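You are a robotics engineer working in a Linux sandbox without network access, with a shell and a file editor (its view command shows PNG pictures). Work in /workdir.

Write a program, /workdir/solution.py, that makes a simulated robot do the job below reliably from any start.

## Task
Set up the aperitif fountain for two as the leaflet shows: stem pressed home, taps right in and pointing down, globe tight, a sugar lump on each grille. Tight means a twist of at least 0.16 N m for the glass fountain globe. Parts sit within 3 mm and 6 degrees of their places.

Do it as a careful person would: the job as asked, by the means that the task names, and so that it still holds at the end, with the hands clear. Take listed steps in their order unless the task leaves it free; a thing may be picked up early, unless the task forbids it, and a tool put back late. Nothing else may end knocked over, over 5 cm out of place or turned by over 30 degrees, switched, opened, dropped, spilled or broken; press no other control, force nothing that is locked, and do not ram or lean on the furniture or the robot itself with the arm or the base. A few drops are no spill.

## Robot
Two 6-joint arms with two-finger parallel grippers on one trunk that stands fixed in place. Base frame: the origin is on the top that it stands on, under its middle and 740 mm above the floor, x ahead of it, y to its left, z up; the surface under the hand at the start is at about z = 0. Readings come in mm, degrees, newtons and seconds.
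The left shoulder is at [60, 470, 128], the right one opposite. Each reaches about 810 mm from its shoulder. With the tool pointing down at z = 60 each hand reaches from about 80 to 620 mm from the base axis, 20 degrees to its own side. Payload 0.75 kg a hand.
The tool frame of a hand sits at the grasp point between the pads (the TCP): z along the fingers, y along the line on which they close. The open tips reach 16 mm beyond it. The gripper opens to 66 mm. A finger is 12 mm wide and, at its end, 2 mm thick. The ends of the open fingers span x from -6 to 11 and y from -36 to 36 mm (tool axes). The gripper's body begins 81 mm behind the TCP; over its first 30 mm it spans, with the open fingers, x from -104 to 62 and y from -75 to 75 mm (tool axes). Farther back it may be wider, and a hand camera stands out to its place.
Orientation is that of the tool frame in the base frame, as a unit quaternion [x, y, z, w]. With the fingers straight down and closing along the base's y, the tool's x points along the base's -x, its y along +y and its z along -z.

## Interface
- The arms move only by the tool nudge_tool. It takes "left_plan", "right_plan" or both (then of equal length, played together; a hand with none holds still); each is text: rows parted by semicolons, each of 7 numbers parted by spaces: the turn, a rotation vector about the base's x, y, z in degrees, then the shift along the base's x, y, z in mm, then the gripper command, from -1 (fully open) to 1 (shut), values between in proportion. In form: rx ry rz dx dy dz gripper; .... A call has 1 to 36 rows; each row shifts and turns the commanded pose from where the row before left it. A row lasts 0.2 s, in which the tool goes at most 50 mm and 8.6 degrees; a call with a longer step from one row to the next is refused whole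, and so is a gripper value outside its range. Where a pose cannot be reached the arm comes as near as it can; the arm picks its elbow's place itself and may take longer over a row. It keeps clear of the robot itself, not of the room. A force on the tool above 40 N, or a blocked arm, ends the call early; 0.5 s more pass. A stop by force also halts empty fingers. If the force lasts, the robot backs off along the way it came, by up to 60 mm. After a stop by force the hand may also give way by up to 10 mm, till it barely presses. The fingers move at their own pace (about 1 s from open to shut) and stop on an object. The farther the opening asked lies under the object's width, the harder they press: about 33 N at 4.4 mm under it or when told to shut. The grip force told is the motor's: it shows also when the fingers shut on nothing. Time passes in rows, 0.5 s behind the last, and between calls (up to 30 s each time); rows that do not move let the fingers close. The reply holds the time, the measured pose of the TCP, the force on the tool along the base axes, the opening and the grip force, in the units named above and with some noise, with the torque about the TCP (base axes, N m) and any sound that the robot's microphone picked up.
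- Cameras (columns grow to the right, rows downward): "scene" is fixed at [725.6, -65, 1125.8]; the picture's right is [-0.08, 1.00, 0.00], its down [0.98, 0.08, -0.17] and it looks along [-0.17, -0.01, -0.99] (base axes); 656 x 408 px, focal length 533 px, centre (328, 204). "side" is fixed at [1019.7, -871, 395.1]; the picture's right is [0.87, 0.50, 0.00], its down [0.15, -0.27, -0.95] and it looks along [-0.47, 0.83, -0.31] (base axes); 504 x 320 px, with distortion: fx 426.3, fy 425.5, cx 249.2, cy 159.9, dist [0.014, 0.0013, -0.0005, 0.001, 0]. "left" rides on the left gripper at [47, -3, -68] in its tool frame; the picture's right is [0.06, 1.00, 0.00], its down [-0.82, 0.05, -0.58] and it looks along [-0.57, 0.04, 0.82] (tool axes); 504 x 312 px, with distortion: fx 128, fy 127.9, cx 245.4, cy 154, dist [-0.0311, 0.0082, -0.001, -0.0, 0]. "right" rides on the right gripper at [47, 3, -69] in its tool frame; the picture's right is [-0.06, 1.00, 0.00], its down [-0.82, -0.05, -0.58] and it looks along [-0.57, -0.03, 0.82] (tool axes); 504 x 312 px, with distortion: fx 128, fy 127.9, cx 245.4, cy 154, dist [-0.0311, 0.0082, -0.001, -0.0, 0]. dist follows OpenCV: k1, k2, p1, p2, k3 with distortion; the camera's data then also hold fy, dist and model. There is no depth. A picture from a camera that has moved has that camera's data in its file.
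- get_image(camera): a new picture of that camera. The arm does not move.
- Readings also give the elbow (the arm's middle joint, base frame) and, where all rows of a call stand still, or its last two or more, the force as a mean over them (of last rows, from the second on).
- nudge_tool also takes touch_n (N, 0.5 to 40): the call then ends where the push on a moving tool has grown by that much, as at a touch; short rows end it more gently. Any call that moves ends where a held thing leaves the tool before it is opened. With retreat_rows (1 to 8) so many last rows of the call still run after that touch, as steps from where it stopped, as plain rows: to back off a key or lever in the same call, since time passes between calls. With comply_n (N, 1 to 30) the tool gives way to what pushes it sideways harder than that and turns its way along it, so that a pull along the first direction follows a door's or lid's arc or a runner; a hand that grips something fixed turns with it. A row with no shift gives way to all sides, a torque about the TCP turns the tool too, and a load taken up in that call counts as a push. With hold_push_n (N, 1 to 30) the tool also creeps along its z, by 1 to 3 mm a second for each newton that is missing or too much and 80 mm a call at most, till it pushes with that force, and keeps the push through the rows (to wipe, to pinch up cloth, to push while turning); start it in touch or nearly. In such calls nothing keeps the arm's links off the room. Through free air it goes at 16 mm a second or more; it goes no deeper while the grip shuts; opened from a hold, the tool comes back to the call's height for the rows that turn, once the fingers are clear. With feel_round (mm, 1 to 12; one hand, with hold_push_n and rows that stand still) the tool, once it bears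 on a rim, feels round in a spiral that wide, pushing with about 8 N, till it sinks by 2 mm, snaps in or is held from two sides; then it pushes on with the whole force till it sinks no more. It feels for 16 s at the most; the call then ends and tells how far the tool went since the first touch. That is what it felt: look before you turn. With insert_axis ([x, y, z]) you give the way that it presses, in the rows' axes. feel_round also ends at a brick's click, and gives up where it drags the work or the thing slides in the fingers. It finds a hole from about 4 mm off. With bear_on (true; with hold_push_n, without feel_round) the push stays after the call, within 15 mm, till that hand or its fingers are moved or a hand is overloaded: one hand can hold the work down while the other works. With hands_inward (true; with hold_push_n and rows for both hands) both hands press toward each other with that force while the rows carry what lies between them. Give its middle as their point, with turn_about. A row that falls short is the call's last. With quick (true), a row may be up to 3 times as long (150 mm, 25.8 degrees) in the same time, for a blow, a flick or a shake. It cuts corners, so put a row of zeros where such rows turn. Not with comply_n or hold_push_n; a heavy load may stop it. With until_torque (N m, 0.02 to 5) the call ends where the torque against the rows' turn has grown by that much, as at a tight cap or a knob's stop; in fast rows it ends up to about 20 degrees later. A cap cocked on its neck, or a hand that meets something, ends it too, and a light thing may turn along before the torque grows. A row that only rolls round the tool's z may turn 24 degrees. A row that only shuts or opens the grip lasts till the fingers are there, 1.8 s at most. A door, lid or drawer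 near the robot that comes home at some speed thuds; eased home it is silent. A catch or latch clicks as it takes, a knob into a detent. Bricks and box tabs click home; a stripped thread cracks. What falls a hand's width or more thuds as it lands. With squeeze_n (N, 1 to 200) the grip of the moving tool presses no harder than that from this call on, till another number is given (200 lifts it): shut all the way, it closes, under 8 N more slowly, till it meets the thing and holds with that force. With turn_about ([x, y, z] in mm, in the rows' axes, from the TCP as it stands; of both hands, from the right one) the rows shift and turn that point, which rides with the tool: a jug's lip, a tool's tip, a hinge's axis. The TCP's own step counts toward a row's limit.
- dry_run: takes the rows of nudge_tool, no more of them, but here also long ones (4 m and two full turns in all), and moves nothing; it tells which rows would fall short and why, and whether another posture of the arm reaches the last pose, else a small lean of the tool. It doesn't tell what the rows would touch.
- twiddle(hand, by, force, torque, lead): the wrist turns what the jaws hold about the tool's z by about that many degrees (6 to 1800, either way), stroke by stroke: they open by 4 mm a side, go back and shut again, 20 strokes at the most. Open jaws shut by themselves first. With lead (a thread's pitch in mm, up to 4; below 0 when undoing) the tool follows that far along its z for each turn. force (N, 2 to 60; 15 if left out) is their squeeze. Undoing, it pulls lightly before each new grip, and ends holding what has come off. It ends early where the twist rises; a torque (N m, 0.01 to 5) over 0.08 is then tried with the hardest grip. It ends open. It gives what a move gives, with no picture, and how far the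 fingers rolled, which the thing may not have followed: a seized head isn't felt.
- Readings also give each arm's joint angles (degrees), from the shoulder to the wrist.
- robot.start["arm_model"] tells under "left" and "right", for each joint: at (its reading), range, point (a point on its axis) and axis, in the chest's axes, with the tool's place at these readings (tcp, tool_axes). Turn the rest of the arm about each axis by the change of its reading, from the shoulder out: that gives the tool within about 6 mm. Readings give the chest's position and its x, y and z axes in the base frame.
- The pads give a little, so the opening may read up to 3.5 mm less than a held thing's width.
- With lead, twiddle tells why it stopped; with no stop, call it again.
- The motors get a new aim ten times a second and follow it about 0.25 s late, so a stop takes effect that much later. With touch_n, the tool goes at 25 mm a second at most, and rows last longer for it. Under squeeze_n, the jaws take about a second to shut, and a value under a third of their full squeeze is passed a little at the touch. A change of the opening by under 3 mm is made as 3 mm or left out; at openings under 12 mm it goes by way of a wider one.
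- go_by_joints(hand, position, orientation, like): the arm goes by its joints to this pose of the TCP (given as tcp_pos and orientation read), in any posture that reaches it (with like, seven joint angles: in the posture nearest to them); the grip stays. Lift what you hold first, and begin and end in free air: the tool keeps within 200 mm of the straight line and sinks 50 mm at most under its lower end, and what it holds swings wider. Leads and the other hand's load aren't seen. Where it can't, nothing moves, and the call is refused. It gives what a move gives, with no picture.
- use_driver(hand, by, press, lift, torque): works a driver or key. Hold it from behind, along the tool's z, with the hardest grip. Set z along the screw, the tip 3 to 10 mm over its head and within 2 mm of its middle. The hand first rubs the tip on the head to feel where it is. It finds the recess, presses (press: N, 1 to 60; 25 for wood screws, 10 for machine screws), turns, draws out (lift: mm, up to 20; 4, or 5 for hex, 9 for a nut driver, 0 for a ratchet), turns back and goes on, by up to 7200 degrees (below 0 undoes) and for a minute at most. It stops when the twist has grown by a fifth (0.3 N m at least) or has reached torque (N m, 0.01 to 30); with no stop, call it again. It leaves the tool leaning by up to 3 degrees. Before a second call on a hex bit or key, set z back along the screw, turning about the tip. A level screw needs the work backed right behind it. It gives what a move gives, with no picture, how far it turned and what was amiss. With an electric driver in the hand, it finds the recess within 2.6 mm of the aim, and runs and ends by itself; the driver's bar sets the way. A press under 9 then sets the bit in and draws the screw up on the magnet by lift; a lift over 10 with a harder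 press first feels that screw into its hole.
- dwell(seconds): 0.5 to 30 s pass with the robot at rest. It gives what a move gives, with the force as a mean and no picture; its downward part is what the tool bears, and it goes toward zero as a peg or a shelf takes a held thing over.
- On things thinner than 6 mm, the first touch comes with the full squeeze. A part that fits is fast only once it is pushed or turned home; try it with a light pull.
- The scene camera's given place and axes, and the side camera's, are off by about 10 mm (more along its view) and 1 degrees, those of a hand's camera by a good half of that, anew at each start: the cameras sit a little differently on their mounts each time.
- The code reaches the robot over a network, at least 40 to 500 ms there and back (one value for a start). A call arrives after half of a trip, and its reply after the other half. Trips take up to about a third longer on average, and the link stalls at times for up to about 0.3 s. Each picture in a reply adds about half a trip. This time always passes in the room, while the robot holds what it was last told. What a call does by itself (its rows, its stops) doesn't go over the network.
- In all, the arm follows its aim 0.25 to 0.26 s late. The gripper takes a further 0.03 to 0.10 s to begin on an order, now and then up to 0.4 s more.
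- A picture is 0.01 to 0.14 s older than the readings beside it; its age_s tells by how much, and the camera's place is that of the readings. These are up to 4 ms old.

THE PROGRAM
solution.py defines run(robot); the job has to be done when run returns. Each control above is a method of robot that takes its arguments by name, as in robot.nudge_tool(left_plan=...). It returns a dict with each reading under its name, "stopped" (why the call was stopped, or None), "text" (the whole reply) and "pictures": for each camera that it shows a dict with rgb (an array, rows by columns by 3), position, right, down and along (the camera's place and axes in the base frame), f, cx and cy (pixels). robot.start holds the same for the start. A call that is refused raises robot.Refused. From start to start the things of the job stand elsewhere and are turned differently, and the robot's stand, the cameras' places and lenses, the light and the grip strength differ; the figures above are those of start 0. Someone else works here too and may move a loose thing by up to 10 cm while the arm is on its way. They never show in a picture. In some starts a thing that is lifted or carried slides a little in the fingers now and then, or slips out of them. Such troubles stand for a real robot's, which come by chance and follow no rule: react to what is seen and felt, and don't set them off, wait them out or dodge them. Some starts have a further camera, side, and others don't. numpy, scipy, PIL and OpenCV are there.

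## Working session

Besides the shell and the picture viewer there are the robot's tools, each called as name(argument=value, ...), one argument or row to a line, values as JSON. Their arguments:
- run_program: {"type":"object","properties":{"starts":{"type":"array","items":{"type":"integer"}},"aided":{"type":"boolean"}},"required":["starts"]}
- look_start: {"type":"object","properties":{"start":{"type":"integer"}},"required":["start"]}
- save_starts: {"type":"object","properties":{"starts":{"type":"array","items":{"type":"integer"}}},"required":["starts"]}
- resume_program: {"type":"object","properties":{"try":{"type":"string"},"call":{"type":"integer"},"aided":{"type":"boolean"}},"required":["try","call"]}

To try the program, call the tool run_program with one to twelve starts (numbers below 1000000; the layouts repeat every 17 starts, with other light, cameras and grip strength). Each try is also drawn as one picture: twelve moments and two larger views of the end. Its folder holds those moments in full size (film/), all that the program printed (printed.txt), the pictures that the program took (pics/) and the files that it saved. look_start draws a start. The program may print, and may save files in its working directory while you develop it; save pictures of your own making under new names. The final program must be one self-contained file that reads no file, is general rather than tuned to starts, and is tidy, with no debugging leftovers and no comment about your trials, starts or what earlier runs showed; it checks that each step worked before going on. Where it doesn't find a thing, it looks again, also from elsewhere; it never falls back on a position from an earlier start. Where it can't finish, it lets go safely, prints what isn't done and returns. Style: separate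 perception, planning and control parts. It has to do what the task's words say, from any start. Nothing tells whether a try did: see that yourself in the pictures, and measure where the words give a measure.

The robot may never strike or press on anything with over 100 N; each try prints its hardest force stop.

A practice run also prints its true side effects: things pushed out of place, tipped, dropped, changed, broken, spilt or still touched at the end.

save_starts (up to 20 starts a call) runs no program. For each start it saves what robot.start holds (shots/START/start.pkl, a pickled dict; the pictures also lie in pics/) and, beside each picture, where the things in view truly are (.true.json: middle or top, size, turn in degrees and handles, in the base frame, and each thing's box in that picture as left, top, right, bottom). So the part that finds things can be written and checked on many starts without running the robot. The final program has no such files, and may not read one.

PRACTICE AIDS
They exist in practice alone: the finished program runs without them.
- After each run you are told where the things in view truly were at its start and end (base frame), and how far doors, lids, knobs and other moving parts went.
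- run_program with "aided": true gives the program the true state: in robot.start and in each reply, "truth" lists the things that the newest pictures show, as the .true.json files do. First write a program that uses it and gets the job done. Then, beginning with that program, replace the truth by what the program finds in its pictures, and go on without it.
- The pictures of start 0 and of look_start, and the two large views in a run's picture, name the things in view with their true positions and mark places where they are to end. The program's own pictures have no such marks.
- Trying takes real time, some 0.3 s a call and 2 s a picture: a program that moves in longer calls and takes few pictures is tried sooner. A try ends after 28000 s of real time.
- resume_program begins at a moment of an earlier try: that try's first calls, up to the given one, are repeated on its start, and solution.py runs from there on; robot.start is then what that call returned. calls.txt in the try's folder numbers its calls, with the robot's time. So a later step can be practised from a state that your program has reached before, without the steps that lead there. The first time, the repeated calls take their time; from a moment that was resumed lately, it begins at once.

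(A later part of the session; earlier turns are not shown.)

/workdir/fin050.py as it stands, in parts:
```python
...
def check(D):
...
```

run_program(
  starts=[313,314,315,316,317,318,319,320,321,322,323,324],
  aided=false,
)

```text
start 313: the program ran to its end; ended at 1415 s after 693 calls; force stops 0; side effects: none; picture: runs/051_start313/film.png
truly, at the start (base frame, mm): marble fountain plinth middle [489.0, 93.0, 19.0], turned 166.0 degrees; aperitif glass middle [632.0, -49.0, 45.0], turned 103.0 degrees; sugar grille middle [582.0, -254.0, 16.0], turned -72.0 degrees; sugar lump middle [569.0, -331.0, 14.0], turned 57.0 degrees; brass fountain tap middle [495.0, -188.0, 18.0], turned 58.0 degrees; black tap key middle [488.0, -65.0, 23.0], turned 143.0 degrees; aperitif glass middle [539.0, 284.0, 49.0], turned -87.0 degrees; sugar grille middle [644.0, 373.0, 14.0], turned 132.0 degrees; sugar lump middle [623.0, 510.0, 14.0], turned 14.0 degrees; brass fountain tap middle [514.0, 450.0, 18.0], turned -174.0 degrees; black tap key middle [520.0, 350.0, 23.0], turned -20.0 degrees; fountain stem middle [437.0, 326.0, 23.0], turned 75.0 degrees; glass fountain globe middle [280.0, -157.0, 47.0], turned -109.0 degrees; aperitif fountain leaflet middle [192.0, 162.0, 133.0], turned 80.0 degrees; board with fountain globe middle [506.0, -204.0, 15.0], turned 86.0 degrees; board with fountain stem middle [504.0, 410.0, 15.0], turned 86.0 degrees
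truly, at the end (base frame, mm): marble fountain plinth middle [422.0, 94.0, 19.0], turned 107.0 degrees; aperitif glass middle [444.0, 28.0, 61.0], turned 131.0 degrees; sugar grille middle [444.0, 28.0, 103.0], turned -57.0 degrees; sugar lump middle [443.0, 27.0, 110.0], turned 108.0 degrees; brass fountain tap middle [435.0, 54.0, 159.0], turned -73.0 degrees; black tap key middle [488.0, -65.0, 23.0], turned 143.0 degrees; aperitif glass middle [401.0, 161.0, 61.0], turned -96.0 degrees; sugar grille middle [401.0, 161.0, 103.0], turned 68.0 degrees; sugar lump middle [402.0, 161.0, 110.0], turned -72.0 degrees; brass fountain tap middle [411.0, 134.0, 159.0], turned 106.0 degrees; black tap key middle [520.0, 350.0, 23.0], turned -20.0 degrees; fountain stem middle [422.0, 94.0, 104.0], turned 107.0 degrees; glass fountain globe middle [280.0, -157.0, 47.0], turned -109.0 degrees; striped t-shirt middle [326.0, -476.0, 31.0], its own corners (two of the hem, then the upper outer ends) [[292.0, -448.0, 2.0], [350.0, -459.0, 1.0], [412.0, -444.0, 1.0], [278.0, -513.0, 1.0]], the middle of its top edge [390.0, -495.0, 19.0], 20% lying open; board with fountain stem middle [504.0, 410.0, 15.0], turned 86.0 degrees; aperitif fountain leaflet middle [192.0, 162.0, 133.0], turned 80.0 degrees
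Trouble: the key is not where it was.
Trouble: the key is not where it was.
Trouble: the key is not where it was.
Trouble: the key is not where it was.
Trouble: the key is not where it was.
Not done: key, key, globe.

start 314: the program ran to its end; ended at 1761 s after 921 calls; force stops 0; side effects: none; picture: runs/051_start314/film.png
truly, at the start (base frame, mm): marble fountain plinth middle [538.0, 87.0, 19.0], turned 1.0 degrees; aperitif glass middle [635.0, -301.0, 49.0], turned 1.0 degrees; sugar grille middle [609.0, -212.0, 16.0], turned 86.0 degrees; sugar lump middle [562.0, -372.0, 9.0], turned -12.0 degrees; brass fountain tap middle [540.0, -199.0, 28.0], turned -94.0 degrees; black tap key middle [517.0, -274.0, 23.0], turned 72.0 degrees; aperitif glass middle [588.0, 304.0, 49.0], turned -179.0 degrees; sugar grille middle [633.0, 487.0, 15.0], turned 77.0 degrees; sugar lump middle [596.0, 564.0, 13.0], turned 142.0 degrees; brass fountain tap middle [500.0, 408.0, 18.0], turned 134.0 degrees; black tap key middle [569.0, 440.0, 23.0], turned 144.0 degrees; fountain stem middle [377.0, 389.0, 19.0], turned 112.0 degrees; glass fountain globe middle [415.0, -146.0, 60.0], turned -145.0 degrees; aperitif fountain leaflet middle [183.0, 102.0, 133.0], turned 86.0 degrees; striped t-shirt middle [326.0, -476.0, 31.0], its own corners (two of the hem, then the upper outer ends) [[292.0, -448.0, 2.0], [350.0, -459.0, 1.0], [412.0, -444.0, 1.0], [278.0, -513.0, 1.0]], the middle of its top edge [391.0, -495.0, 19.0], 20% lying open; board with fountain stem middle [512.0, 390.0, 15.0], turned 104.0 degrees
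truly, at the end (base frame, mm): marble fountain plinth middle [416.0, 87.0, 19.0], turned 15.0 degrees; aperitif glass middle [348.0, 69.0, 61.0], turned -19.0 degrees; sugar grille middle [349.0, 70.0, 103.0], turned 146.0 degrees; sugar lump middle [349.0, 69.0, 110.0], turned -164.0 degrees; brass fountain tap middle [375.0, 76.0, 159.0], turned -165.0 degrees; black tap key middle [347.0, 69.0, 176.0], turned -163.0 degrees; aperitif glass middle [483.0, 106.0, 61.0], turned 47.0 degrees; sugar grille middle [483.0, 106.0, 103.0], turned -47.0 degrees; sugar lump middle [483.0, 106.0, 110.0], turned 16.0 degrees; brass fountain tap middle [456.0, 99.0, 159.0], turned 16.0 degrees; black tap key middle [484.0, 107.0, 176.0], turned 18.0 degrees; fountain stem middle [416.0, 87.0, 104.0], turned 16.0 degrees; glass fountain globe middle [417.0, 86.0, 228.0], turned -52.0 degrees; striped t-shirt middle [326.0, -476.0, 31.0], its own corners (two of the hem, then the upper outer ends) [[292.0, -448.0, 2.0], [350.0, -459.0, 1.0], [412.0, -444.0, 1.0], [278.0, -513.0, 1.0]], the middle of its top edge [391.0, -495.0, 19.0], 20% lying open; board with fountain stem middle [512.0, 390.0, 15.0], turned 104.0 degrees; board with fountain globe middle [514.0, -205.0, 15.0], turned 86.0 degrees
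Trouble: a thing slipped out of the fingers.
Trouble: a thing slipped out of the fingers.
The fountain is set up.

start 315: the program ran to its end; ended at 1941 s after 973 calls; force stops 0; side effects: none; picture: runs/051_start315/film.png
truly, at the start (base frame, mm): marble fountain plinth middle [479.0, -17.0, 19.0], turned -10.0 degrees; aperitif glass middle [496.0, -152.0, 49.0], turned 179.0 degrees; sugar grille middle [613.0, -261.0, 16.0], turned 171.0 degrees; sugar lump middle [629.0, -384.0, 14.0], turned 114.0 degrees; brass fountain tap middle [458.0, -356.0, 18.0], turned 50.0 degrees; black tap key middle [596.0, -462.0, 15.0], turned -41.0 degrees; aperitif glass middle [669.0, 196.0, 46.0], turned -110.0 degrees; sugar grille middle [610.0, 338.0, 16.0], turned -100.0 degrees; sugar lump middle [630.0, 415.0, 14.0], turned -138.0 degrees; brass fountain tap middle [530.0, 245.0, 18.0], turned -90.0 degrees; black tap key middle [491.0, 402.0, 23.0], turned -39.0 degrees; fountain stem middle [413.0, 217.0, 20.0], turned 124.0 degrees; glass fountain globe middle [343.0, -304.0, 52.0], turned 147.0 degrees; aperitif fountain leaflet middle [175.0, 90.0, 133.0], turned 88.0 degrees; board with fountain globe middle [506.0, -291.0, 15.0], turned 90.0 degrees
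truly, at the end (base frame, mm): marble fountain plinth middle [444.0, 7.0, 19.0], turned -53.0 degrees; aperitif glass middle [486.0, -49.0, 61.0], turned -98.0 degrees; sugar grille middle [486.0, -49.0, 103.0], turned -167.0 degrees; sugar lump middle [485.0, -49.0, 110.0], turned 126.0 degrees; brass fountain tap middle [469.0, -27.0, 159.0], turned -53.0 degrees; black tap key middle [486.0, -49.0, 176.0], turned -53.0 degrees; aperitif glass middle [402.0, 64.0, 61.0], turned 166.0 degrees; sugar grille middle [403.0, 63.0, 103.0], turned -98.0 degrees; sugar lump middle [402.0, 64.0, 110.0], turned 126.0 degrees; brass fountain tap middle [419.0, 41.0, 159.0], turned 126.0 degrees; black tap key middle [403.0, 64.0, 176.0], turned -54.0 degrees; fountain stem middle [444.0, 7.0, 104.0], turned -53.0 degrees; glass fountain globe middle [444.0, 5.0, 228.0], turned -96.0 degrees; striped t-shirt middle [326.0, -576.0, 31.0], its own corners (two of the hem, then the upper outer ends) [[292.0, -548.0, 2.0], [350.0, -559.0, 1.0], [412.0, -544.0, 1.0], [278.0, -613.0, 1.0]], the middle of its top edge [391.0, -595.0, 19.0], 20% lying open; board with fountain globe middle [506.0, -291.0, 15.0], turned 90.0 degrees; board with fountain stem middle [533.0, 321.0, 15.0], turned 82.0 degrees
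The fountain is set up.

start 316: the program ran to its end; ended at 1978 s after 1025 calls; force stops 0; side effects: none; picture: runs/051_start316/film.png
truly, at the start (base frame, mm): marble fountain plinth middle [546.0, -11.0, 19.0], turned -28.0 degrees; aperitif glass middle [636.0, -446.0, 49.0], turned 91.0 degrees; sugar grille middle [614.0, -316.0, 16.0], turned 90.0 degrees; sugar lump middle [601.0, -391.0, 14.0], turned -72.0 degrees; brass fountain tap middle [549.0, -196.0, 17.0], turned -69.0 degrees; black tap key middle [502.0, -430.0, 23.0], turned 7.0 degrees; aperitif glass middle [516.0, 440.0, 49.0], turned -124.0 degrees; sugar grille middle [652.0, 242.0, 15.0], turned -163.0 degrees; sugar lump middle [623.0, 393.0, 14.0], turned 50.0 degrees; brass fountain tap middle [498.0, 270.0, 18.0], turned -104.0 degrees; black tap key middle [619.0, 146.0, 15.0], turned 133.0 degrees; fountain stem middle [408.0, 212.0, 20.0], turned 74.0 degrees; glass fountain globe middle [390.0, -220.0, 60.0], turned 170.0 degrees; striped t-shirt middle [326.0, -576.0, 31.0], its own corners (two of the hem, then the upper outer ends) [[292.0, -548.0, 2.0], [350.0, -559.0, 1.0], [412.0, -544.0, 1.0], [278.0, -613.0, 1.0]], the middle of its top edge [390.0, -595.0, 19.0], 20% lying open; board with fountain stem middle [512.0, 305.0, 15.0], turned 90.0 degrees; aperitif fountain leaflet middle [187.0, -86.0, 133.0], turned 94.0 degrees
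truly, at the end (base frame, mm): marble fountain plinth middle [483.0, -28.0, 19.0], turned -72.0 degrees; aperitif glass middle [505.0, -95.0, 61.0], turned 137.0 degrees; sugar grille middle [505.0, -94.0, 103.0], turned 93.0 degrees; sugar lump middle [505.0, -94.0, 110.0], turned 108.0 degrees; brass fountain tap middle [496.0, -68.0, 159.0], turned -71.0 degrees; black tap key middle [505.0, -95.0, 176.0], turned 110.0 degrees; aperitif glass middle [462.0, 38.0, 61.0], turned -175.0 degrees; sugar grille middle [461.0, 37.0, 103.0], turned 163.0 degrees; sugar lump middle [462.0, 37.0, 110.0], turned -69.0 degrees; brass fountain tap middle [470.0, 12.0, 159.0], turned 109.0 degrees; black tap key middle [460.0, 39.0, 176.0], turned -71.0 degrees; fountain stem middle [483.0, -28.0, 104.0], turned 108.0 degrees; glass fountain globe middle [481.0, -28.0, 228.0], turned -177.0 degrees; striped t-shirt middle [326.0, -576.0, 31.0], its own corners (two of the hem, then the upper outer ends) [[292.0, -548.0, 2.0], [350.0, -559.0, 1.0], [412.0, -544.0, 1.0], [278.0, -613.0, 1.0]], the middle of its top edge [390.0, -595.0, 19.0], 20% lying open; board with fountain stem middle [512.0, 304.0, 15.0], turned 90.0 degrees; board with fountain globe middle [521.0, -315.0, 15.0], turned 90.0 degrees
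Trouble: the fingers did not get hold of the key as planned.
Trouble: the fingers did not get hold of the key as planned.
The fountain is set up.

start 317: the program ran to its end; ended at 1872 s after 389 calls; force stops 0; side effects: none; picture: runs/051_start317/film.png
truly, at the start (base frame, mm): marble fountain plinth middle [502.0, 6.0, 19.0], turned -158.0 degrees; aperitif glass middle [538.0, -162.0, 49.0], turned 147.0 degrees; sugar grille middle [641.0, -291.0, 16.0], turned 124.0 degrees; sugar lump middle [592.0, -372.0, 14.0], turned -178.0 degrees; brass fountain tap middle [551.0, -292.0, 28.0], turned -86.0 degrees; black tap key middle [543.0, -425.0, 23.0], turned -151.0 degrees; aperitif glass middle [704.0, 233.0, 23.0], turned 91.0 degrees; sugar grille middle [596.0, 380.0, 16.0], turned 147.0 degrees; sugar lump middle [534.0, 464.0, 14.0], turned -65.0 degrees; brass fountain tap middle [506.0, 268.0, 18.0], turned -114.0 degrees; black tap key middle [517.0, 351.0, 23.0], turned 160.0 degrees; fountain stem middle [392.0, 234.0, 20.0], turned 116.0 degrees; glass fountain globe middle [284.0, -273.0, 44.0], turned -59.0 degrees; aperitif fountain leaflet middle [180.0, 97.0, 133.0], turned 93.0 degrees; board with fountain globe middle [527.0, -302.0, 15.0], turned 94.0 degrees; board with fountain stem middle [485.0, 351.0, 15.0], turned 93.0 degrees
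truly, at the end (base frame, mm): marble fountain plinth middle [482.0, 21.0, 19.0], turned -129.0 degrees; aperitif glass middle [538.0, -162.0, 49.0], turned 147.0 degrees; sugar grille middle [641.0, -291.0, 16.0], turned 124.0 degrees; sugar lump middle [592.0, -372.0, 14.0], turned -178.0 degrees; brass fountain tap middle [551.0, -292.0, 28.0], turned -86.0 degrees; black tap key middle [543.0, -425.0, 23.0], turned -151.0 degrees; aperitif glass middle [704.0, 233.0, 23.0], turned 91.0 degrees; sugar grille middle [596.0, 380.0, 16.0], turned 147.0 degrees; sugar lump middle [534.0, 463.0, 14.0], turned -65.0 degrees; brass fountain tap middle [506.0, 268.0, 18.0], turned -114.0 degrees; black tap key middle [517.0, 351.0, 23.0], turned 160.0 degrees; fountain stem middle [546.0, -40.0, 29.0], turned 47.0 degrees; glass fountain globe middle [284.0, -273.0, 44.0], turned -59.0 degrees; striped t-shirt middle [326.0, -576.0, 31.0], its own corners (two of the hem, then the upper outer ends) [[292.0, -548.0, 2.0], [350.0, -559.0, 1.0], [412.0, -544.0, 1.0], [278.0, -613.0, 1.0]], the middle of its top edge [391.0, -595.0, 19.0], 20% lying open; board with fountain stem middle [485.0, 351.0, 15.0], turned 93.0 degrees; board with fountain globe middle [527.0, -302.0, 15.0], turned 94.0 degrees
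Trouble: a thing slipped out of the fingers.
Trouble: a thing slipped out of the fingers.
Trouble: a stem is nowhere to be seen.
Trouble: a stem is nowhere to be seen.
Trouble: a stem is nowhere to be seen.
Trouble: a stem is nowhere to be seen.
Trouble: a stem is nowhere to be seen.
Not done: stem, glass, glass, grille, grille, sugar lump, sugar lump, tap, tap, key, key, globe.

start 318: the program ran to its end; ended at 1888 s after 977 calls; force stops 0; side effects: none; picture: runs/051_start318/film.png
truly, at the start (base frame, mm): marble fountain plinth middle [499.0, -32.0, 19.0], turned -175.0 degrees; aperitif glass middle [627.0, -194.0, 49.0], turned -14.0 degrees; sugar grille middle [623.0, -322.0, 16.0], turned 89.0 degrees; sugar lump middle [639.0, -411.0, 14.0], turned -80.0 degrees; brass fountain tap middle [517.0, -240.0, 18.0], turned -11.0 degrees; black tap key middle [458.0, -419.0, 23.0], turned 175.0 degrees; aperitif glass middle [465.0, 358.0, 49.0], turned -2.0 degrees; sugar grille middle [655.0, 286.0, 16.0], turned 174.0 degrees; sugar lump middle [626.0, 366.0, 14.0], turned 86.0 degrees; brass fountain tap middle [530.0, 172.0, 17.0], turned 63.0 degrees; black tap key middle [604.0, 455.0, 15.0], turned -119.0 degrees; fountain stem middle [409.0, 262.0, 20.0], turned 140.0 degrees; glass fountain globe middle [356.0, -319.0, 52.0], turned -6.0 degrees; aperitif fountain leaflet middle [177.0, 62.0, 133.0], turned 85.0 degrees; board with fountain stem middle [526.0, 288.0, 15.0], turned 86.0 degrees; board with fountain globe middle [528.0, -321.0, 15.0], turned 89.0 degrees
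truly, at the end (base frame, mm): marble fountain plinth middle [433.0, -54.0, 19.0], turned 155.0 degrees; aperitif glass middle [496.0, -84.0, 61.0], turned 78.0 degrees; sugar grille middle [496.0, -83.0, 103.0], turned 129.0 degrees; sugar lump middle [498.0, -83.0, 110.0], turned -25.0 degrees; brass fountain tap middle [472.0, -71.0, 159.0], turned -24.0 degrees; black tap key middle [498.0, -83.0, 176.0], turned 155.0 degrees; aperitif glass middle [371.0, -25.0, 61.0], turned -51.0 degrees; sugar grille middle [370.0, -25.0, 103.0], turned 135.0 degrees; sugar lump middle [369.0, -25.0, 110.0], turned 155.0 degrees; brass fountain tap middle [395.0, -36.0, 159.0], turned 154.0 degrees; black tap key middle [369.0, -24.0, 176.0], turned 155.0 degrees; fountain stem middle [433.0, -54.0, 104.0], turned -25.0 degrees; glass fountain globe middle [434.0, -56.0, 228.0], turned -78.0 degrees; striped t-shirt middle [316.0, -571.0, 24.0], its own corners (two of the hem, then the upper outer ends) [[290.0, -549.0, 2.0], [352.0, -557.0, 1.0], [412.0, -544.0, 1.0], [276.0, -612.0, 1.0]], the middle of its top edge [379.0, -581.0, 19.0], 20% lying open; board with fountain globe middle [528.0, -321.0, 15.0], turned 89.0 degrees; board with fountain stem middle [526.0, 288.0, 15.0], turned 86.0 degrees
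The fountain is set up.

start 319: the program ran to its end; ended at 2335 s after 973 calls; force stops 0; side effects: none; picture: runs/051_start319/film.png
truly, at the start (base frame, mm): marble fountain plinth middle [510.0, -16.0, 19.0], turned -20.0 degrees; aperitif glass middle [609.0, -187.0, 49.0], turned 37.0 degrees; sugar grille middle [580.0, -387.0, 16.0], turned 88.0 degrees; sugar lump middle [579.0, -456.0, 13.0], turned -102.0 degrees; brass fountain tap middle [515.0, -301.0, 28.0], turned -88.0 degrees; black tap key middle [512.0, -180.0, 23.0], turned 101.0 degrees; aperitif glass middle [514.0, 201.0, 49.0], turned 10.0 degrees; sugar grille middle [645.0, 339.0, 13.0], turned -164.0 degrees; sugar lump middle [585.0, 464.0, 12.0], turned -32.0 degrees; brass fountain tap middle [567.0, 397.0, 18.0], turned -160.0 degrees; black tap key middle [478.0, 388.0, 23.0], turned -63.0 degrees; fountain stem middle [401.0, 262.0, 20.0], turned 125.0 degrees; glass fountain globe middle [409.0, -265.0, 60.0], turned 64.0 degrees; aperitif fountain leaflet middle [184.0, 106.0, 133.0], turned 91.0 degrees; board with fountain stem middle [506.0, 295.0, 15.0], turned 101.0 degrees; board with fountain globe middle [490.0, -309.0, 15.0], turned 92.0 degrees
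truly, at the end (base frame, mm): marble fountain plinth middle [470.0, -17.0, 19.0], turned -64.0 degrees; aperitif glass middle [500.0, -79.0, 61.0], turned 47.0 degrees; sugar grille middle [500.0, -80.0, 103.0], turned 108.0 degrees; sugar lump middle [500.0, -81.0, 110.0], turned 116.0 degrees; brass fountain tap middle [488.0, -54.0, 159.0], turned -64.0 degrees; black tap key middle [500.0, -80.0, 176.0], turned 116.0 degrees; aperitif glass middle [440.0, 46.0, 61.0], turned -114.0 degrees; sugar grille middle [440.0, 46.0, 103.0], turned -178.0 degrees; sugar lump middle [439.0, 48.0, 110.0], turned -64.0 degrees; brass fountain tap middle [452.0, 22.0, 159.0], turned 114.0 degrees; black tap key middle [440.0, 48.0, 176.0], turned -65.0 degrees; fountain stem middle [470.0, -17.0, 104.0], turned -64.0 degrees; glass fountain globe middle [468.0, -16.0, 228.0], turned 164.0 degrees; striped t-shirt middle [326.0, -576.0, 31.0], its own corners (two of the hem, then the upper outer ends) [[292.0, -548.0, 2.0], [350.0, -559.0, 1.0], [412.0, -544.0, 1.0], [278.0, -613.0, 1.0]], the middle of its top edge [390.0, -595.0, 19.0], 20% lying open; board with fountain globe middle [490.0, -309.0, 15.0], turned 92.0 degrees; board with fountain stem middle [506.0, 295.0, 15.0], turned 101.0 degrees
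The fountain is set up.

start 320: the program ran to its end; ended at 2274 s after 1106 calls; force stops 0; side effects: none; picture: runs/051_start320/film.png
truly, at the start (base frame, mm): marble fountain plinth middle [545.0, 4.0, 19.0], turned -135.0 degrees; aperitif glass middle [554.0, -186.0, 49.0], turned 76.0 degrees; sugar grille middle [658.0, -357.0, 14.0], turned 88.0 degrees; sugar lump middle [574.0, -442.0, 14.0], turned -130.0 degrees; brass fountain tap middle [538.0, -322.0, 24.0], turned 99.0 degrees; black tap key middle [632.0, -437.0, 23.0], turned -8.0 degrees; aperitif glass middle [550.0, 213.0, 49.0], turned 33.0 degrees; sugar grille middle [609.0, 299.0, 16.0], turned -66.0 degrees; sugar lump middle [617.0, 446.0, 14.0], turned 96.0 degrees; brass fountain tap middle [509.0, 306.0, 18.0], turned 167.0 degrees; black tap key middle [524.0, 384.0, 23.0], turned -52.0 degrees; fountain stem middle [391.0, 283.0, 23.0], turned -134.0 degrees; glass fountain globe middle [413.0, -226.0, 60.0], turned -42.0 degrees; aperitif fountain leaflet middle [184.0, 92.0, 133.0], turned 90.0 degrees; board with fountain stem middle [486.0, 329.0, 15.0], turned 87.0 degrees; board with fountain globe middle [519.0, -304.0, 15.0], turned 84.0 degrees
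truly, at the end (base frame, mm): marble fountain plinth middle [509.0, 20.0, 19.0], turned -106.0 degrees; aperitif glass middle [490.0, -47.0, 61.0], turned 14.0 degrees; sugar grille middle [490.0, -47.0, 103.0], turned 90.0 degrees; sugar lump middle [489.0, -47.0, 110.0], turned -106.0 degrees; brass fountain tap middle [498.0, -20.0, 159.0], turned -104.0 degrees; black tap key middle [491.0, -48.0, 176.0], turned -103.0 degrees; aperitif glass middle [528.0, 88.0, 61.0], turned -70.0 degrees; sugar grille middle [528.0, 88.0, 103.0], turned -87.0 degrees; sugar lump middle [527.0, 87.0, 110.0], turned 74.0 degrees; brass fountain tap middle [521.0, 61.0, 159.0], turned 73.0 degrees; black tap key middle [529.0, 88.0, 176.0], turned -105.0 degrees; fountain stem middle [509.0, 20.0, 104.0], turned 74.0 degrees; glass fountain globe middle [510.0, 20.0, 228.0], turned -33.0 degrees; striped t-shirt middle [326.0, -576.0, 31.0], its own corners (two of the hem, then the upper outer ends) [[292.0, -548.0, 2.0], [350.0, -559.0, 1.0], [412.0, -544.0, 1.0], [278.0, -613.0, 1.0]], the middle of its top edge [390.0, -595.0, 19.0], 20% lying open; board with fountain stem middle [486.0, 329.0, 15.0], turned 87.0 degrees; board with fountain globe middle [519.0, -304.0, 15.0], turned 84.0 degrees
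The fountain is set up.

start 321: the program ran to its end; ended at 1695 s after 879 calls; force stops 0; side effects: none; picture: runs/051_start321/film.png
truly, at the start (base frame, mm): marble fountain plinth middle [472.0, -13.0, 19.0], turned 94.0 degrees; aperitif glass middle [603.0, -165.0, 49.0], turned -145.0 degrees; sugar grille middle [640.0, -300.0, 16.0], turned -87.0 degrees; sugar lump middle [588.0, -363.0, 14.0], turned -151.0 degrees; brass fountain tap middle [491.0, -190.0, 18.0], turned -137.0 degrees; black tap key middle [613.0, -408.0, 23.0], turned -122.0 degrees; aperitif glass middle [506.0, 313.0, 49.0], turned 174.0 degrees; sugar grille middle [605.0, 344.0, 16.0], turned 9.0 degrees; sugar lump middle [603.0, 459.0, 14.0], turned -114.0 degrees; brass fountain tap middle [459.0, 384.0, 18.0], turned -25.0 degrees; black tap key middle [652.0, 398.0, 23.0], turned -1.0 degrees; fountain stem middle [422.0, 212.0, 20.0], turned 45.0 degrees; glass fountain globe middle [447.0, -303.0, 60.0], turned 90.0 degrees; striped t-shirt middle [326.0, -576.0, 31.0], its own corners (two of the hem, then the upper outer ends) [[292.0, -548.0, 2.0], [350.0, -559.0, 1.0], [412.0, -544.0, 1.0], [278.0, -613.0, 1.0]], the middle of its top edge [390.0, -595.0, 19.0], 20% lying open; aperitif fountain leaflet middle [189.0, -91.0, 133.0], turned 84.0 degrees; board with fountain stem middle [532.0, 327.0, 15.0], turned 90.0 degrees
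truly, at the end (base frame, mm): marble fountain plinth middle [468.0, -15.0, 19.0], turned 90.0 degrees; aperitif glass middle [468.0, -86.0, 61.0], turned -57.0 degrees; sugar grille middle [467.0, -86.0, 103.0], turned -62.0 degrees; sugar lump middle [468.0, -85.0, 110.0], turned -89.0 degrees; brass fountain tap middle [469.0, -58.0, 159.0], turned -89.0 degrees; black tap key middle [470.0, -86.0, 176.0], turned -89.0 degrees; aperitif glass middle [469.0, 54.0, 61.0], turned 42.0 degrees; sugar grille middle [469.0, 53.0, 103.0], turned -37.0 degrees; sugar lump middle [468.0, 53.0, 110.0], turned 90.0 degrees; brass fountain tap middle [469.0, 27.0, 159.0], turned 89.0 degrees; black tap key middle [469.0, 55.0, 176.0], turned -92.0 degrees; fountain stem middle [468.0, -15.0, 104.0], turned 90.0 degrees; glass fountain globe middle [467.0, -16.0, 228.0], turned -158.0 degrees; striped t-shirt middle [326.0, -576.0, 31.0], its own corners (two of the hem, then the upper outer ends) [[292.0, -548.0, 2.0], [350.0, -559.0, 1.0], [412.0, -544.0, 1.0], [278.0, -613.0, 1.0]], the middle of its top edge [390.0, -595.0, 19.0], 20% lying open; board with fountain stem middle [532.0, 327.0, 15.0], turned 90.0 degrees; board with fountain globe middle [512.0, -305.0, 15.0], turned 90.0 degrees
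The fountain is set up.

start 322: the program ran to its end; ended at 2046 s after 1067 calls; force stops 1, the hardest at 49 N; side effects: none; picture: runs/051_start322/film.png
truly, at the start (base frame, mm): marble fountain plinth middle [534.0, -16.0, 19.0], turned -170.0 degrees; aperitif glass middle [640.0, -202.0, 49.0], turned -115.0 degrees; sugar grille middle [606.0, -333.0, 16.0], turned 98.0 degrees; sugar lump middle [640.0, -447.0, 12.0], turned -10.0 degrees; brass fountain tap middle [548.0, -245.0, 18.0], turned -21.0 degrees; black tap key middle [568.0, -484.0, 8.0], turned -158.0 degrees; aperitif glass middle [607.0, 469.0, 45.0], turned -115.0 degrees; sugar grille middle [655.0, 271.0, 16.0], turned 4.0 degrees; sugar lump middle [657.0, 377.0, 14.0], turned -64.0 degrees; brass fountain tap middle [523.0, 307.0, 18.0], turned 146.0 degrees; black tap key middle [470.0, 429.0, 23.0], turned -130.0 degrees; fountain stem middle [469.0, 160.0, 19.0], turned -117.0 degrees; glass fountain globe middle [437.0, -238.0, 60.0], turned 102.0 degrees; striped t-shirt middle [326.0, -576.0, 31.0], its own corners (two of the hem, then the upper outer ends) [[292.0, -548.0, 2.0], [350.0, -559.0, 1.0], [412.0, -544.0, 1.0], [278.0, -613.0, 1.0]], the middle of its top edge [390.0, -595.0, 19.0], 20% lying open; aperitif fountain leaflet middle [176.0, 92.0, 133.0], turned 92.0 degrees; board with fountain stem middle [528.0, 301.0, 15.0], turned 91.0 degrees
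truly, at the end (base frame, mm): marble fountain plinth middle [486.0, -22.0, 19.0], turned 122.0 degrees; aperitif glass middle [523.0, -82.0, 61.0], turned -34.0 degrees; sugar grille middle [523.0, -82.0, 103.0], turned 85.0 degrees; sugar lump middle [522.0, -81.0, 110.0], turned 121.0 degrees; brass fountain tap middle [509.0, -57.0, 159.0], turned -57.0 degrees; black tap key middle [524.0, -81.0, 176.0], turned -59.0 degrees; aperitif glass middle [449.0, 37.0, 61.0], turned -145.0 degrees; sugar grille middle [450.0, 37.0, 103.0], turned -24.0 degrees; sugar lump middle [449.0, 39.0, 110.0], turned -58.0 degrees; brass fountain tap middle [464.0, 14.0, 159.0], turned 121.0 degrees; black tap key middle [449.0, 38.0, 176.0], turned -57.0 degrees; fountain stem middle [486.0, -22.0, 104.0], turned -58.0 degrees; glass fountain globe middle [487.0, -21.0, 228.0], turned 35.0 degrees; striped t-shirt middle [326.0, -576.0, 31.0], its own corners (two of the hem, then the upper outer ends) [[292.0, -548.0, 2.0], [350.0, -559.0, 1.0], [412.0, -544.0, 1.0], [278.0, -613.0, 1.0]], the middle of its top edge [390.0, -595.0, 19.0], 20% lying open; board with fountain globe middle [505.0, -309.0, 15.0], turned 87.0 degrees; board with fountain stem middle [528.0, 301.0, 15.0], turned 91.0 degrees
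Trouble: the right hand cannot reach that far.
Trouble: the right arm met something on its way.
Trouble: the sugar lump is not where it was.
Trouble: a thing slipped out of the fingers.
The fountain is set up.

start 323: the program ran to its end; ended at 3036 s after 1570 calls; force stops 0; side effects: none; picture: runs/051_start323/film.png
truly, at the start (base frame, mm): marble fountain plinth middle [503.0, -35.0, 19.0], turned 3.0 degrees; aperitif glass middle [577.0, -513.0, 45.0], turned -8.0 degrees; sugar grille middle [628.0, -313.0, 16.0], turned 164.0 degrees; sugar lump middle [620.0, -410.0, 14.0], turned 123.0 degrees; brass fountain tap middle [546.0, -332.0, 28.0], turned -100.0 degrees; black tap key middle [440.0, -380.0, 23.0], turned -89.0 degrees; aperitif glass middle [520.0, 124.0, 49.0], turned 52.0 degrees; sugar grille middle [648.0, 263.0, 16.0], turned 133.0 degrees; sugar lump middle [616.0, 410.0, 10.0], turned 39.0 degrees; brass fountain tap middle [561.0, 256.0, 18.0], turned 51.0 degrees; black tap key middle [432.0, 319.0, 23.0], turned 96.0 degrees; fountain stem middle [456.0, 272.0, 23.0], turned 65.0 degrees; glass fountain globe middle [331.0, -225.0, 43.0], turned -145.0 degrees; striped t-shirt middle [326.0, -626.0, 31.0], its own corners (two of the hem, then the upper outer ends) [[292.0, -598.0, 2.0], [350.0, -609.0, 1.0], [412.0, -594.0, 1.0], [278.0, -663.0, 1.0]], the middle of its top edge [391.0, -645.0, 19.0], 20% lying open
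truly, at the end (base frame, mm): marble fountain plinth middle [483.0, -34.0, 19.0], turned -56.0 degrees; aperitif glass middle [523.0, -92.0, 61.0], turned 161.0 degrees; sugar grille middle [523.0, -92.0, 103.0], turned -161.0 degrees; sugar lump middle [521.0, -92.0, 110.0], turned 123.0 degrees; brass fountain tap middle [507.0, -69.0, 159.0], turned -55.0 degrees; black tap key middle [523.0, -92.0, 176.0], turned 127.0 degrees; aperitif glass middle [444.0, 25.0, 61.0], turned 38.0 degrees; sugar grille middle [445.0, 24.0, 103.0], turned 86.0 degrees; sugar lump middle [444.0, 26.0, 110.0], turned -57.0 degrees; brass fountain tap middle [460.0, 1.0, 159.0], turned 124.0 degrees; black tap key middle [444.0, 25.0, 176.0], turned 121.0 degrees; fountain stem middle [483.0, -34.0, 104.0], turned -56.0 degrees; glass fountain globe middle [482.0, -33.0, 228.0], turned 123.0 degrees; striped t-shirt middle [326.0, -626.0, 31.0], its own corners (two of the hem, then the upper outer ends) [[292.0, -598.0, 2.0], [350.0, -609.0, 1.0], [412.0, -594.0, 1.0], [278.0, -663.0, 1.0]], the middle of its top edge [391.0, -645.0, 19.0], 20% lying open; board with fountain globe middle [520.0, -335.0, 15.0], turned 80.0 degrees; board with fountain stem middle [519.0, 253.0, 15.0], turned 88.0 degrees
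Trouble: the grille is not where it was.
Trouble: the globe did not get tight.
The fountain is set up.

start 324: the program ran to its end; ended at 2675 s after 1428 calls; force stops 0; side effects: none; picture: runs/051_start324/film.png
truly, at the start (base frame, mm): marble fountain plinth middle [471.0, -81.0, 19.0], turned -163.0 degrees; aperitif glass middle [643.0, -234.0, 49.0], turned 56.0 degrees; sugar grille middle [654.0, -476.0, 16.0], turned 126.0 degrees; sugar lump middle [573.0, -494.0, 14.0], turned 40.0 degrees; brass fountain tap middle [545.0, -421.0, 18.0], turned -175.0 degrees; black tap key middle [409.0, -442.0, 23.0], turned -176.0 degrees; aperitif glass middle [662.0, 139.0, 46.0], turned -93.0 degrees; sugar grille middle [595.0, 298.0, 16.0], turned 170.0 degrees; sugar lump middle [633.0, 357.0, 14.0], turned -133.0 degrees; brass fountain tap middle [524.0, 248.0, 18.0], turned 93.0 degrees; black tap key middle [587.0, 366.0, 23.0], turned -85.0 degrees; fountain stem middle [402.0, 153.0, 20.0], turned -179.0 degrees; glass fountain globe middle [468.0, -272.0, 60.0], turned 168.0 degrees; aperitif fountain leaflet middle [184.0, -23.0, 133.0], turned 96.0 degrees; board with fountain stem middle [524.0, 253.0, 15.0], turned 82.0 degrees; board with fountain globe middle [526.0, -360.0, 15.0], turned 91.0 degrees
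truly, at the end (base frame, mm): marble fountain plinth middle [451.0, -61.0, 19.0], turned 152.0 degrees; aperitif glass middle [514.0, -93.0, 61.0], turned 100.0 degrees; sugar grille middle [514.0, -93.0, 103.0], turned 162.0 degrees; sugar lump middle [514.0, -93.0, 110.0], turned 151.0 degrees; brass fountain tap middle [489.0, -80.0, 159.0], turned -28.0 degrees; black tap key middle [514.0, -94.0, 176.0], turned -29.0 degrees; aperitif glass middle [390.0, -28.0, 61.0], turned -126.0 degrees; sugar grille middle [390.0, -28.0, 103.0], turned -74.0 degrees; sugar lump middle [389.0, -27.0, 110.0], turned 151.0 degrees; brass fountain tap middle [413.0, -42.0, 159.0], turned 152.0 degrees; black tap key middle [388.0, -28.0, 176.0], turned -28.0 degrees; fountain stem middle [451.0, -61.0, 104.0], turned -26.0 degrees; glass fountain globe middle [451.0, -63.0, 228.0], turned -110.0 degrees; striped t-shirt middle [326.0, -626.0, 31.0], its own corners (two of the hem, then the upper outer ends) [[292.0, -598.0, 2.0], [350.0, -609.0, 1.0], [412.0, -594.0, 1.0], [278.0, -663.0, 1.0]], the middle of its top edge [391.0, -645.0, 19.0], 20% lying open; board with fountain globe middle [526.0, -360.0, 15.0], turned 91.0 degrees; board with fountain stem middle [524.0, 253.0, 15.0], turned 82.0 degrees
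Trouble: the left hand cannot reach that far.
Trouble: the left hand cannot reach that far.
Trouble: the left hand cannot reach that far.
Trouble: the left hand cannot reach that far.
The fountain is set up.
```

```bash
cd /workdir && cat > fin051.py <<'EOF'
from fin050 import check
D={
314:"416 87 19 15|348 69 61 -19|349 70 103 146|349 69 110 -164|375 76 159 -165|347 69 176 -163|483 106 61 47|483 106 103 -47|483 106 110 16|456 99 159 16|484 107 176 18|416 87 104 16|417 86 228 -52",
315:"444 7 19 -53|486 -49 61 -98|486 -49 103 -167|485 -49 110 126|469 -27 159 -53|486 -49 176 -53|402 64 61 166|403 63 103 -98|402 64 110 126|419 41 159 126|403 64 176 -54|444 7 104 -53|444 5 228 -96",
316:"483 -28 19 -72|505 -95 61 137|505 -94 103 93|505 -94 110 108|496 -68 159 -71|505 -95 176 110|462 38 61 -175|461 37 103 163|462 37 110 -69|470 12 159 109|460 39 176 -71|483 -28 104 108|481 -28 228 -177",
318:"433 -54 19 155|496 -84 61 78|496 -83 103 129|498 -83 110 -25|472 -71 159 -24|498 -83 176 155|371 -25 61 -51|370 -25 103 135|369 -25 110 155|395 -36 159 154|369 -24 176 155|433 -54 104 -25|434 -56 228 -78",
319:"470 -17 19 -64|500 -79 61 47|500 -80 103 108|500 -81 110 116|488 -54 159 -64|500 -80 176 116|440 46 61 -114|440 46 103 -178|439 48 110 -64|452 22 159 114|440 48 176 -65|470 -17 104 -64|468 -16 228 164",
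320:"509 20 19 -106|490 -47 61 14|490 -47 103 90|489 -47 110 -106|498 -20 159 -104|491 -48 176 -103|528 88 61 -70|528 88 103 -87|527 87 110 74|521 61 159 73|529 88 176 -105|509 20 104 74|510 20 228 -33",
321:"468 -15 19 90|468 -86 61 -57|467 -86 103 -62|468 -85 110 -89|469 -58 159 -89|470 -86 176 -89|469 54 61 42|469 53 103 -37|468 53 110 90|469 27 159 89|469 55 176 -92|468 -15 104 90|467 -16 228 -158",
322:"486 -22 19 122|523 -82 61 -34|523 -82 103 85|522 -81 110 121|509 -57 159 -57|524 -81 176 -59|449 37 61 -145|450 37 103 -24|449 39 110 -58|464 14 159 121|449 38 176 -57|486 -22 104 -58|487 -21 228 35",
323:"483 -34 19 -56|523 -92 61 161|523 -92 103 -161|521 -92 110 123|507 -69 159 -55|523 -92 176 127|444 25 61 38|445 24 103 86|444 26 110 -57|460 1 159 124|444 25 176 121|483 -34 104 -56|482 -33 228 123",
324:"451 -61 19 152|514 -93 61 100|514 -93 103 162|514 -93 110 151|489 -80 159 -28|514 -94 176 -29|390 -28 61 -126|390 -28 103 -74|389 -27 110 151|413 -42 159 152|388 -28 176 -28|451 -61 104 -26|451 -63 228 -110"}
check(D)
EOF
python3 fin051.py | cut -c1-60; ls runs/051_start313/pics | tail -70 | tr '\n' ' '; echo; tail -45 runs/051_start313/calls.txt | tr '\n' ';'; echo; ls runs/051_start317/pics | grep -v json | head -90 | tr '\n' ' '
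```

```text
314 worst 1.9 mm (key), 3 deg (key) | gla0.4 gri1.3 lum0.6 t
315 worst 2.0 mm (globe), 1 deg (lump) | gla0.2 gri0.2 lum1.
316 worst 2.0 mm (globe), 3 deg (lump) | gla0.6 gri0.7 lum0.
318 worst 2.2 mm (globe), 1 deg (tap) | gla0.6 gri0.7 lum1.7
319 worst 2.2 mm (globe), 2 deg (tap) | gla1.1 gri0.7 lum1.3
320 worst 1.5 mm (key), 3 deg (key) | gla0.4 gri0.4 lum0.8 t
321 worst 2.2 mm (key), 2 deg (key) | gla1.0 gri1.4 lum0.0 t
322 worst 1.6 mm (lump), 1 deg (lump) | gla0.6 gri0.6 lum1.2
323 worst 2.0 mm (lump), 3 deg (key) | gla0.9 gri0.9 lum1.1 
324 worst 2.0 mm (globe), 2 deg (stem) | gla1.5 gri1.5 lum1.
608_right.json 608_right.png 609_left.json 609_left.png 621_right.json 621_right.png 622_left.json 622_left.png 631_right.json 631_right.png 632_left.json 632_left.png 642_right.json 642_right.png 643_left.json 643_left.png 656_right.json 656_right.png 657_left.json 657_left.png 679_right.json 679_right.png 680_left.json 680_left.png 685_left.json 685_left.png 686_right.json 686_right.png 689_left.json 689_left.png 691_left.json 691_left.png 694_right.json 694_right.png 696_right.json 696_right.png 699_left.json 699_left.png 705_scene.json 705_scene.png 707_left.json 707_left.png 709_left.json 709_left.png 711_left.json 711_left.png 716_scene.json 716_scene.png 718_left.json 718_left.png 720_left.json 720_left.png 722_left.json 722_left.png 726_scene.json 726_scene.png 728_left.json 728_left.png 730_left.json 730_left.png 732_left.json 732_left.png 736_scene.json 736_scene.png 738_left.json 738_left.png 740_left.json 740_left.png 743_right.json 743_right.png 
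649 1282.1 s nudge_tool;650 1290.3 s nudge_tool;651 1291.2 s nudge_tool;652 1291.4 s get_image;653 1296.0 s nudge_tool;654 1296.2 s get_image;655 1301.4 s nudge_tool;656 1301.5 s get_image;657 1312.8 s nudge_tool;658 1312.9 s get_image;659 1314.1 s nudge_tool;660 1315.2 s nudge_tool;661 1323.4 s nudge_tool;662 1324.9 s nudge_tool;663 1325.1 s get_image;664 1329.7 s nudge_tool;665 1329.8 s get_image;666 1335.0 s nudge_tool;667 1335.2 s get_image;668 1345.8 s nudge_tool;669 1346.0 s get_image;670 1347.3 s nudge_tool;671 1348.3 s nudge_tool;672 1352.0 s nudge_tool;673 1352.1 s get_image;674 1356.7 s nudge_tool;675 1356.9 s get_image;676 1362.0 s nudge_tool;677 1362.2 s get_image;678 1372.2 s nudge_tool;679 1372.4 s get_image;680 1373.6 s nudge_tool;681 1374.7 s nudge_tool;682 1378.3 s nudge_tool;683 1378.5 s get_image;684 1383.1 s nudge_tool;685 1383.2 s get_image;686 1388.6 s nudge_tool;687 1388.7 s get_image;688 1399.5 s nudge_tool;689 1405.8 s nudge_tool;690 1405.9 s get_image;691 1407.1 s nudge_tool;692 1408.2 s nudge_tool;693 1414.5 s nudge_tool;
000_left.png 000_right.png 000_scene.png 000_side.png 003_left.png 004_right.png 005_scene.png 006_left.png 007_right.png 010_right.png 013_right.png 015_right.png 024_right.png 027_right.png 029_right.png 033_right.png 035_right.png 039_left.png 042_left.png 045_left.png 047_left.png 061_scene.png 063_left.png 066_left.png 069_left.png 071_left.png 077_left.png 087_scene.png 089_left.png 092_left.png 099_right.png 101_right.png 104_scene.png 107_right.png 109_right.png 112_right.png 114_right.png 118_left.png 122_right.png 124_right.png 127_right.png 129_right.png 131_right.png 136_left.png 141_right.png 143_right.png 146_right.png 148_right.png 151_right.png 155_left.png 157_left.png 160_left.png 163_right.png 166_right.png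 171_scene.png 172_scene.png 174_right.png 176_right.png 179_right.png 181_right.png 184_left.png 188_right.png 190_right.png 192_right.png 195_right.png 197_right.png 201_left.png 205_right.png 208_right.png 211_right.png 213_right.png 215_right.png 219_left.png 221_left.png 223_left.png 225_left.png 228_left.png 230_left.png 232_left.png 234_left.png 236_left.png 241_scene.png 242_scene.png 244_right.png 246_right.png 249_right.png 251_right.png 254_left.png 257_right.png 260_right.png 
```

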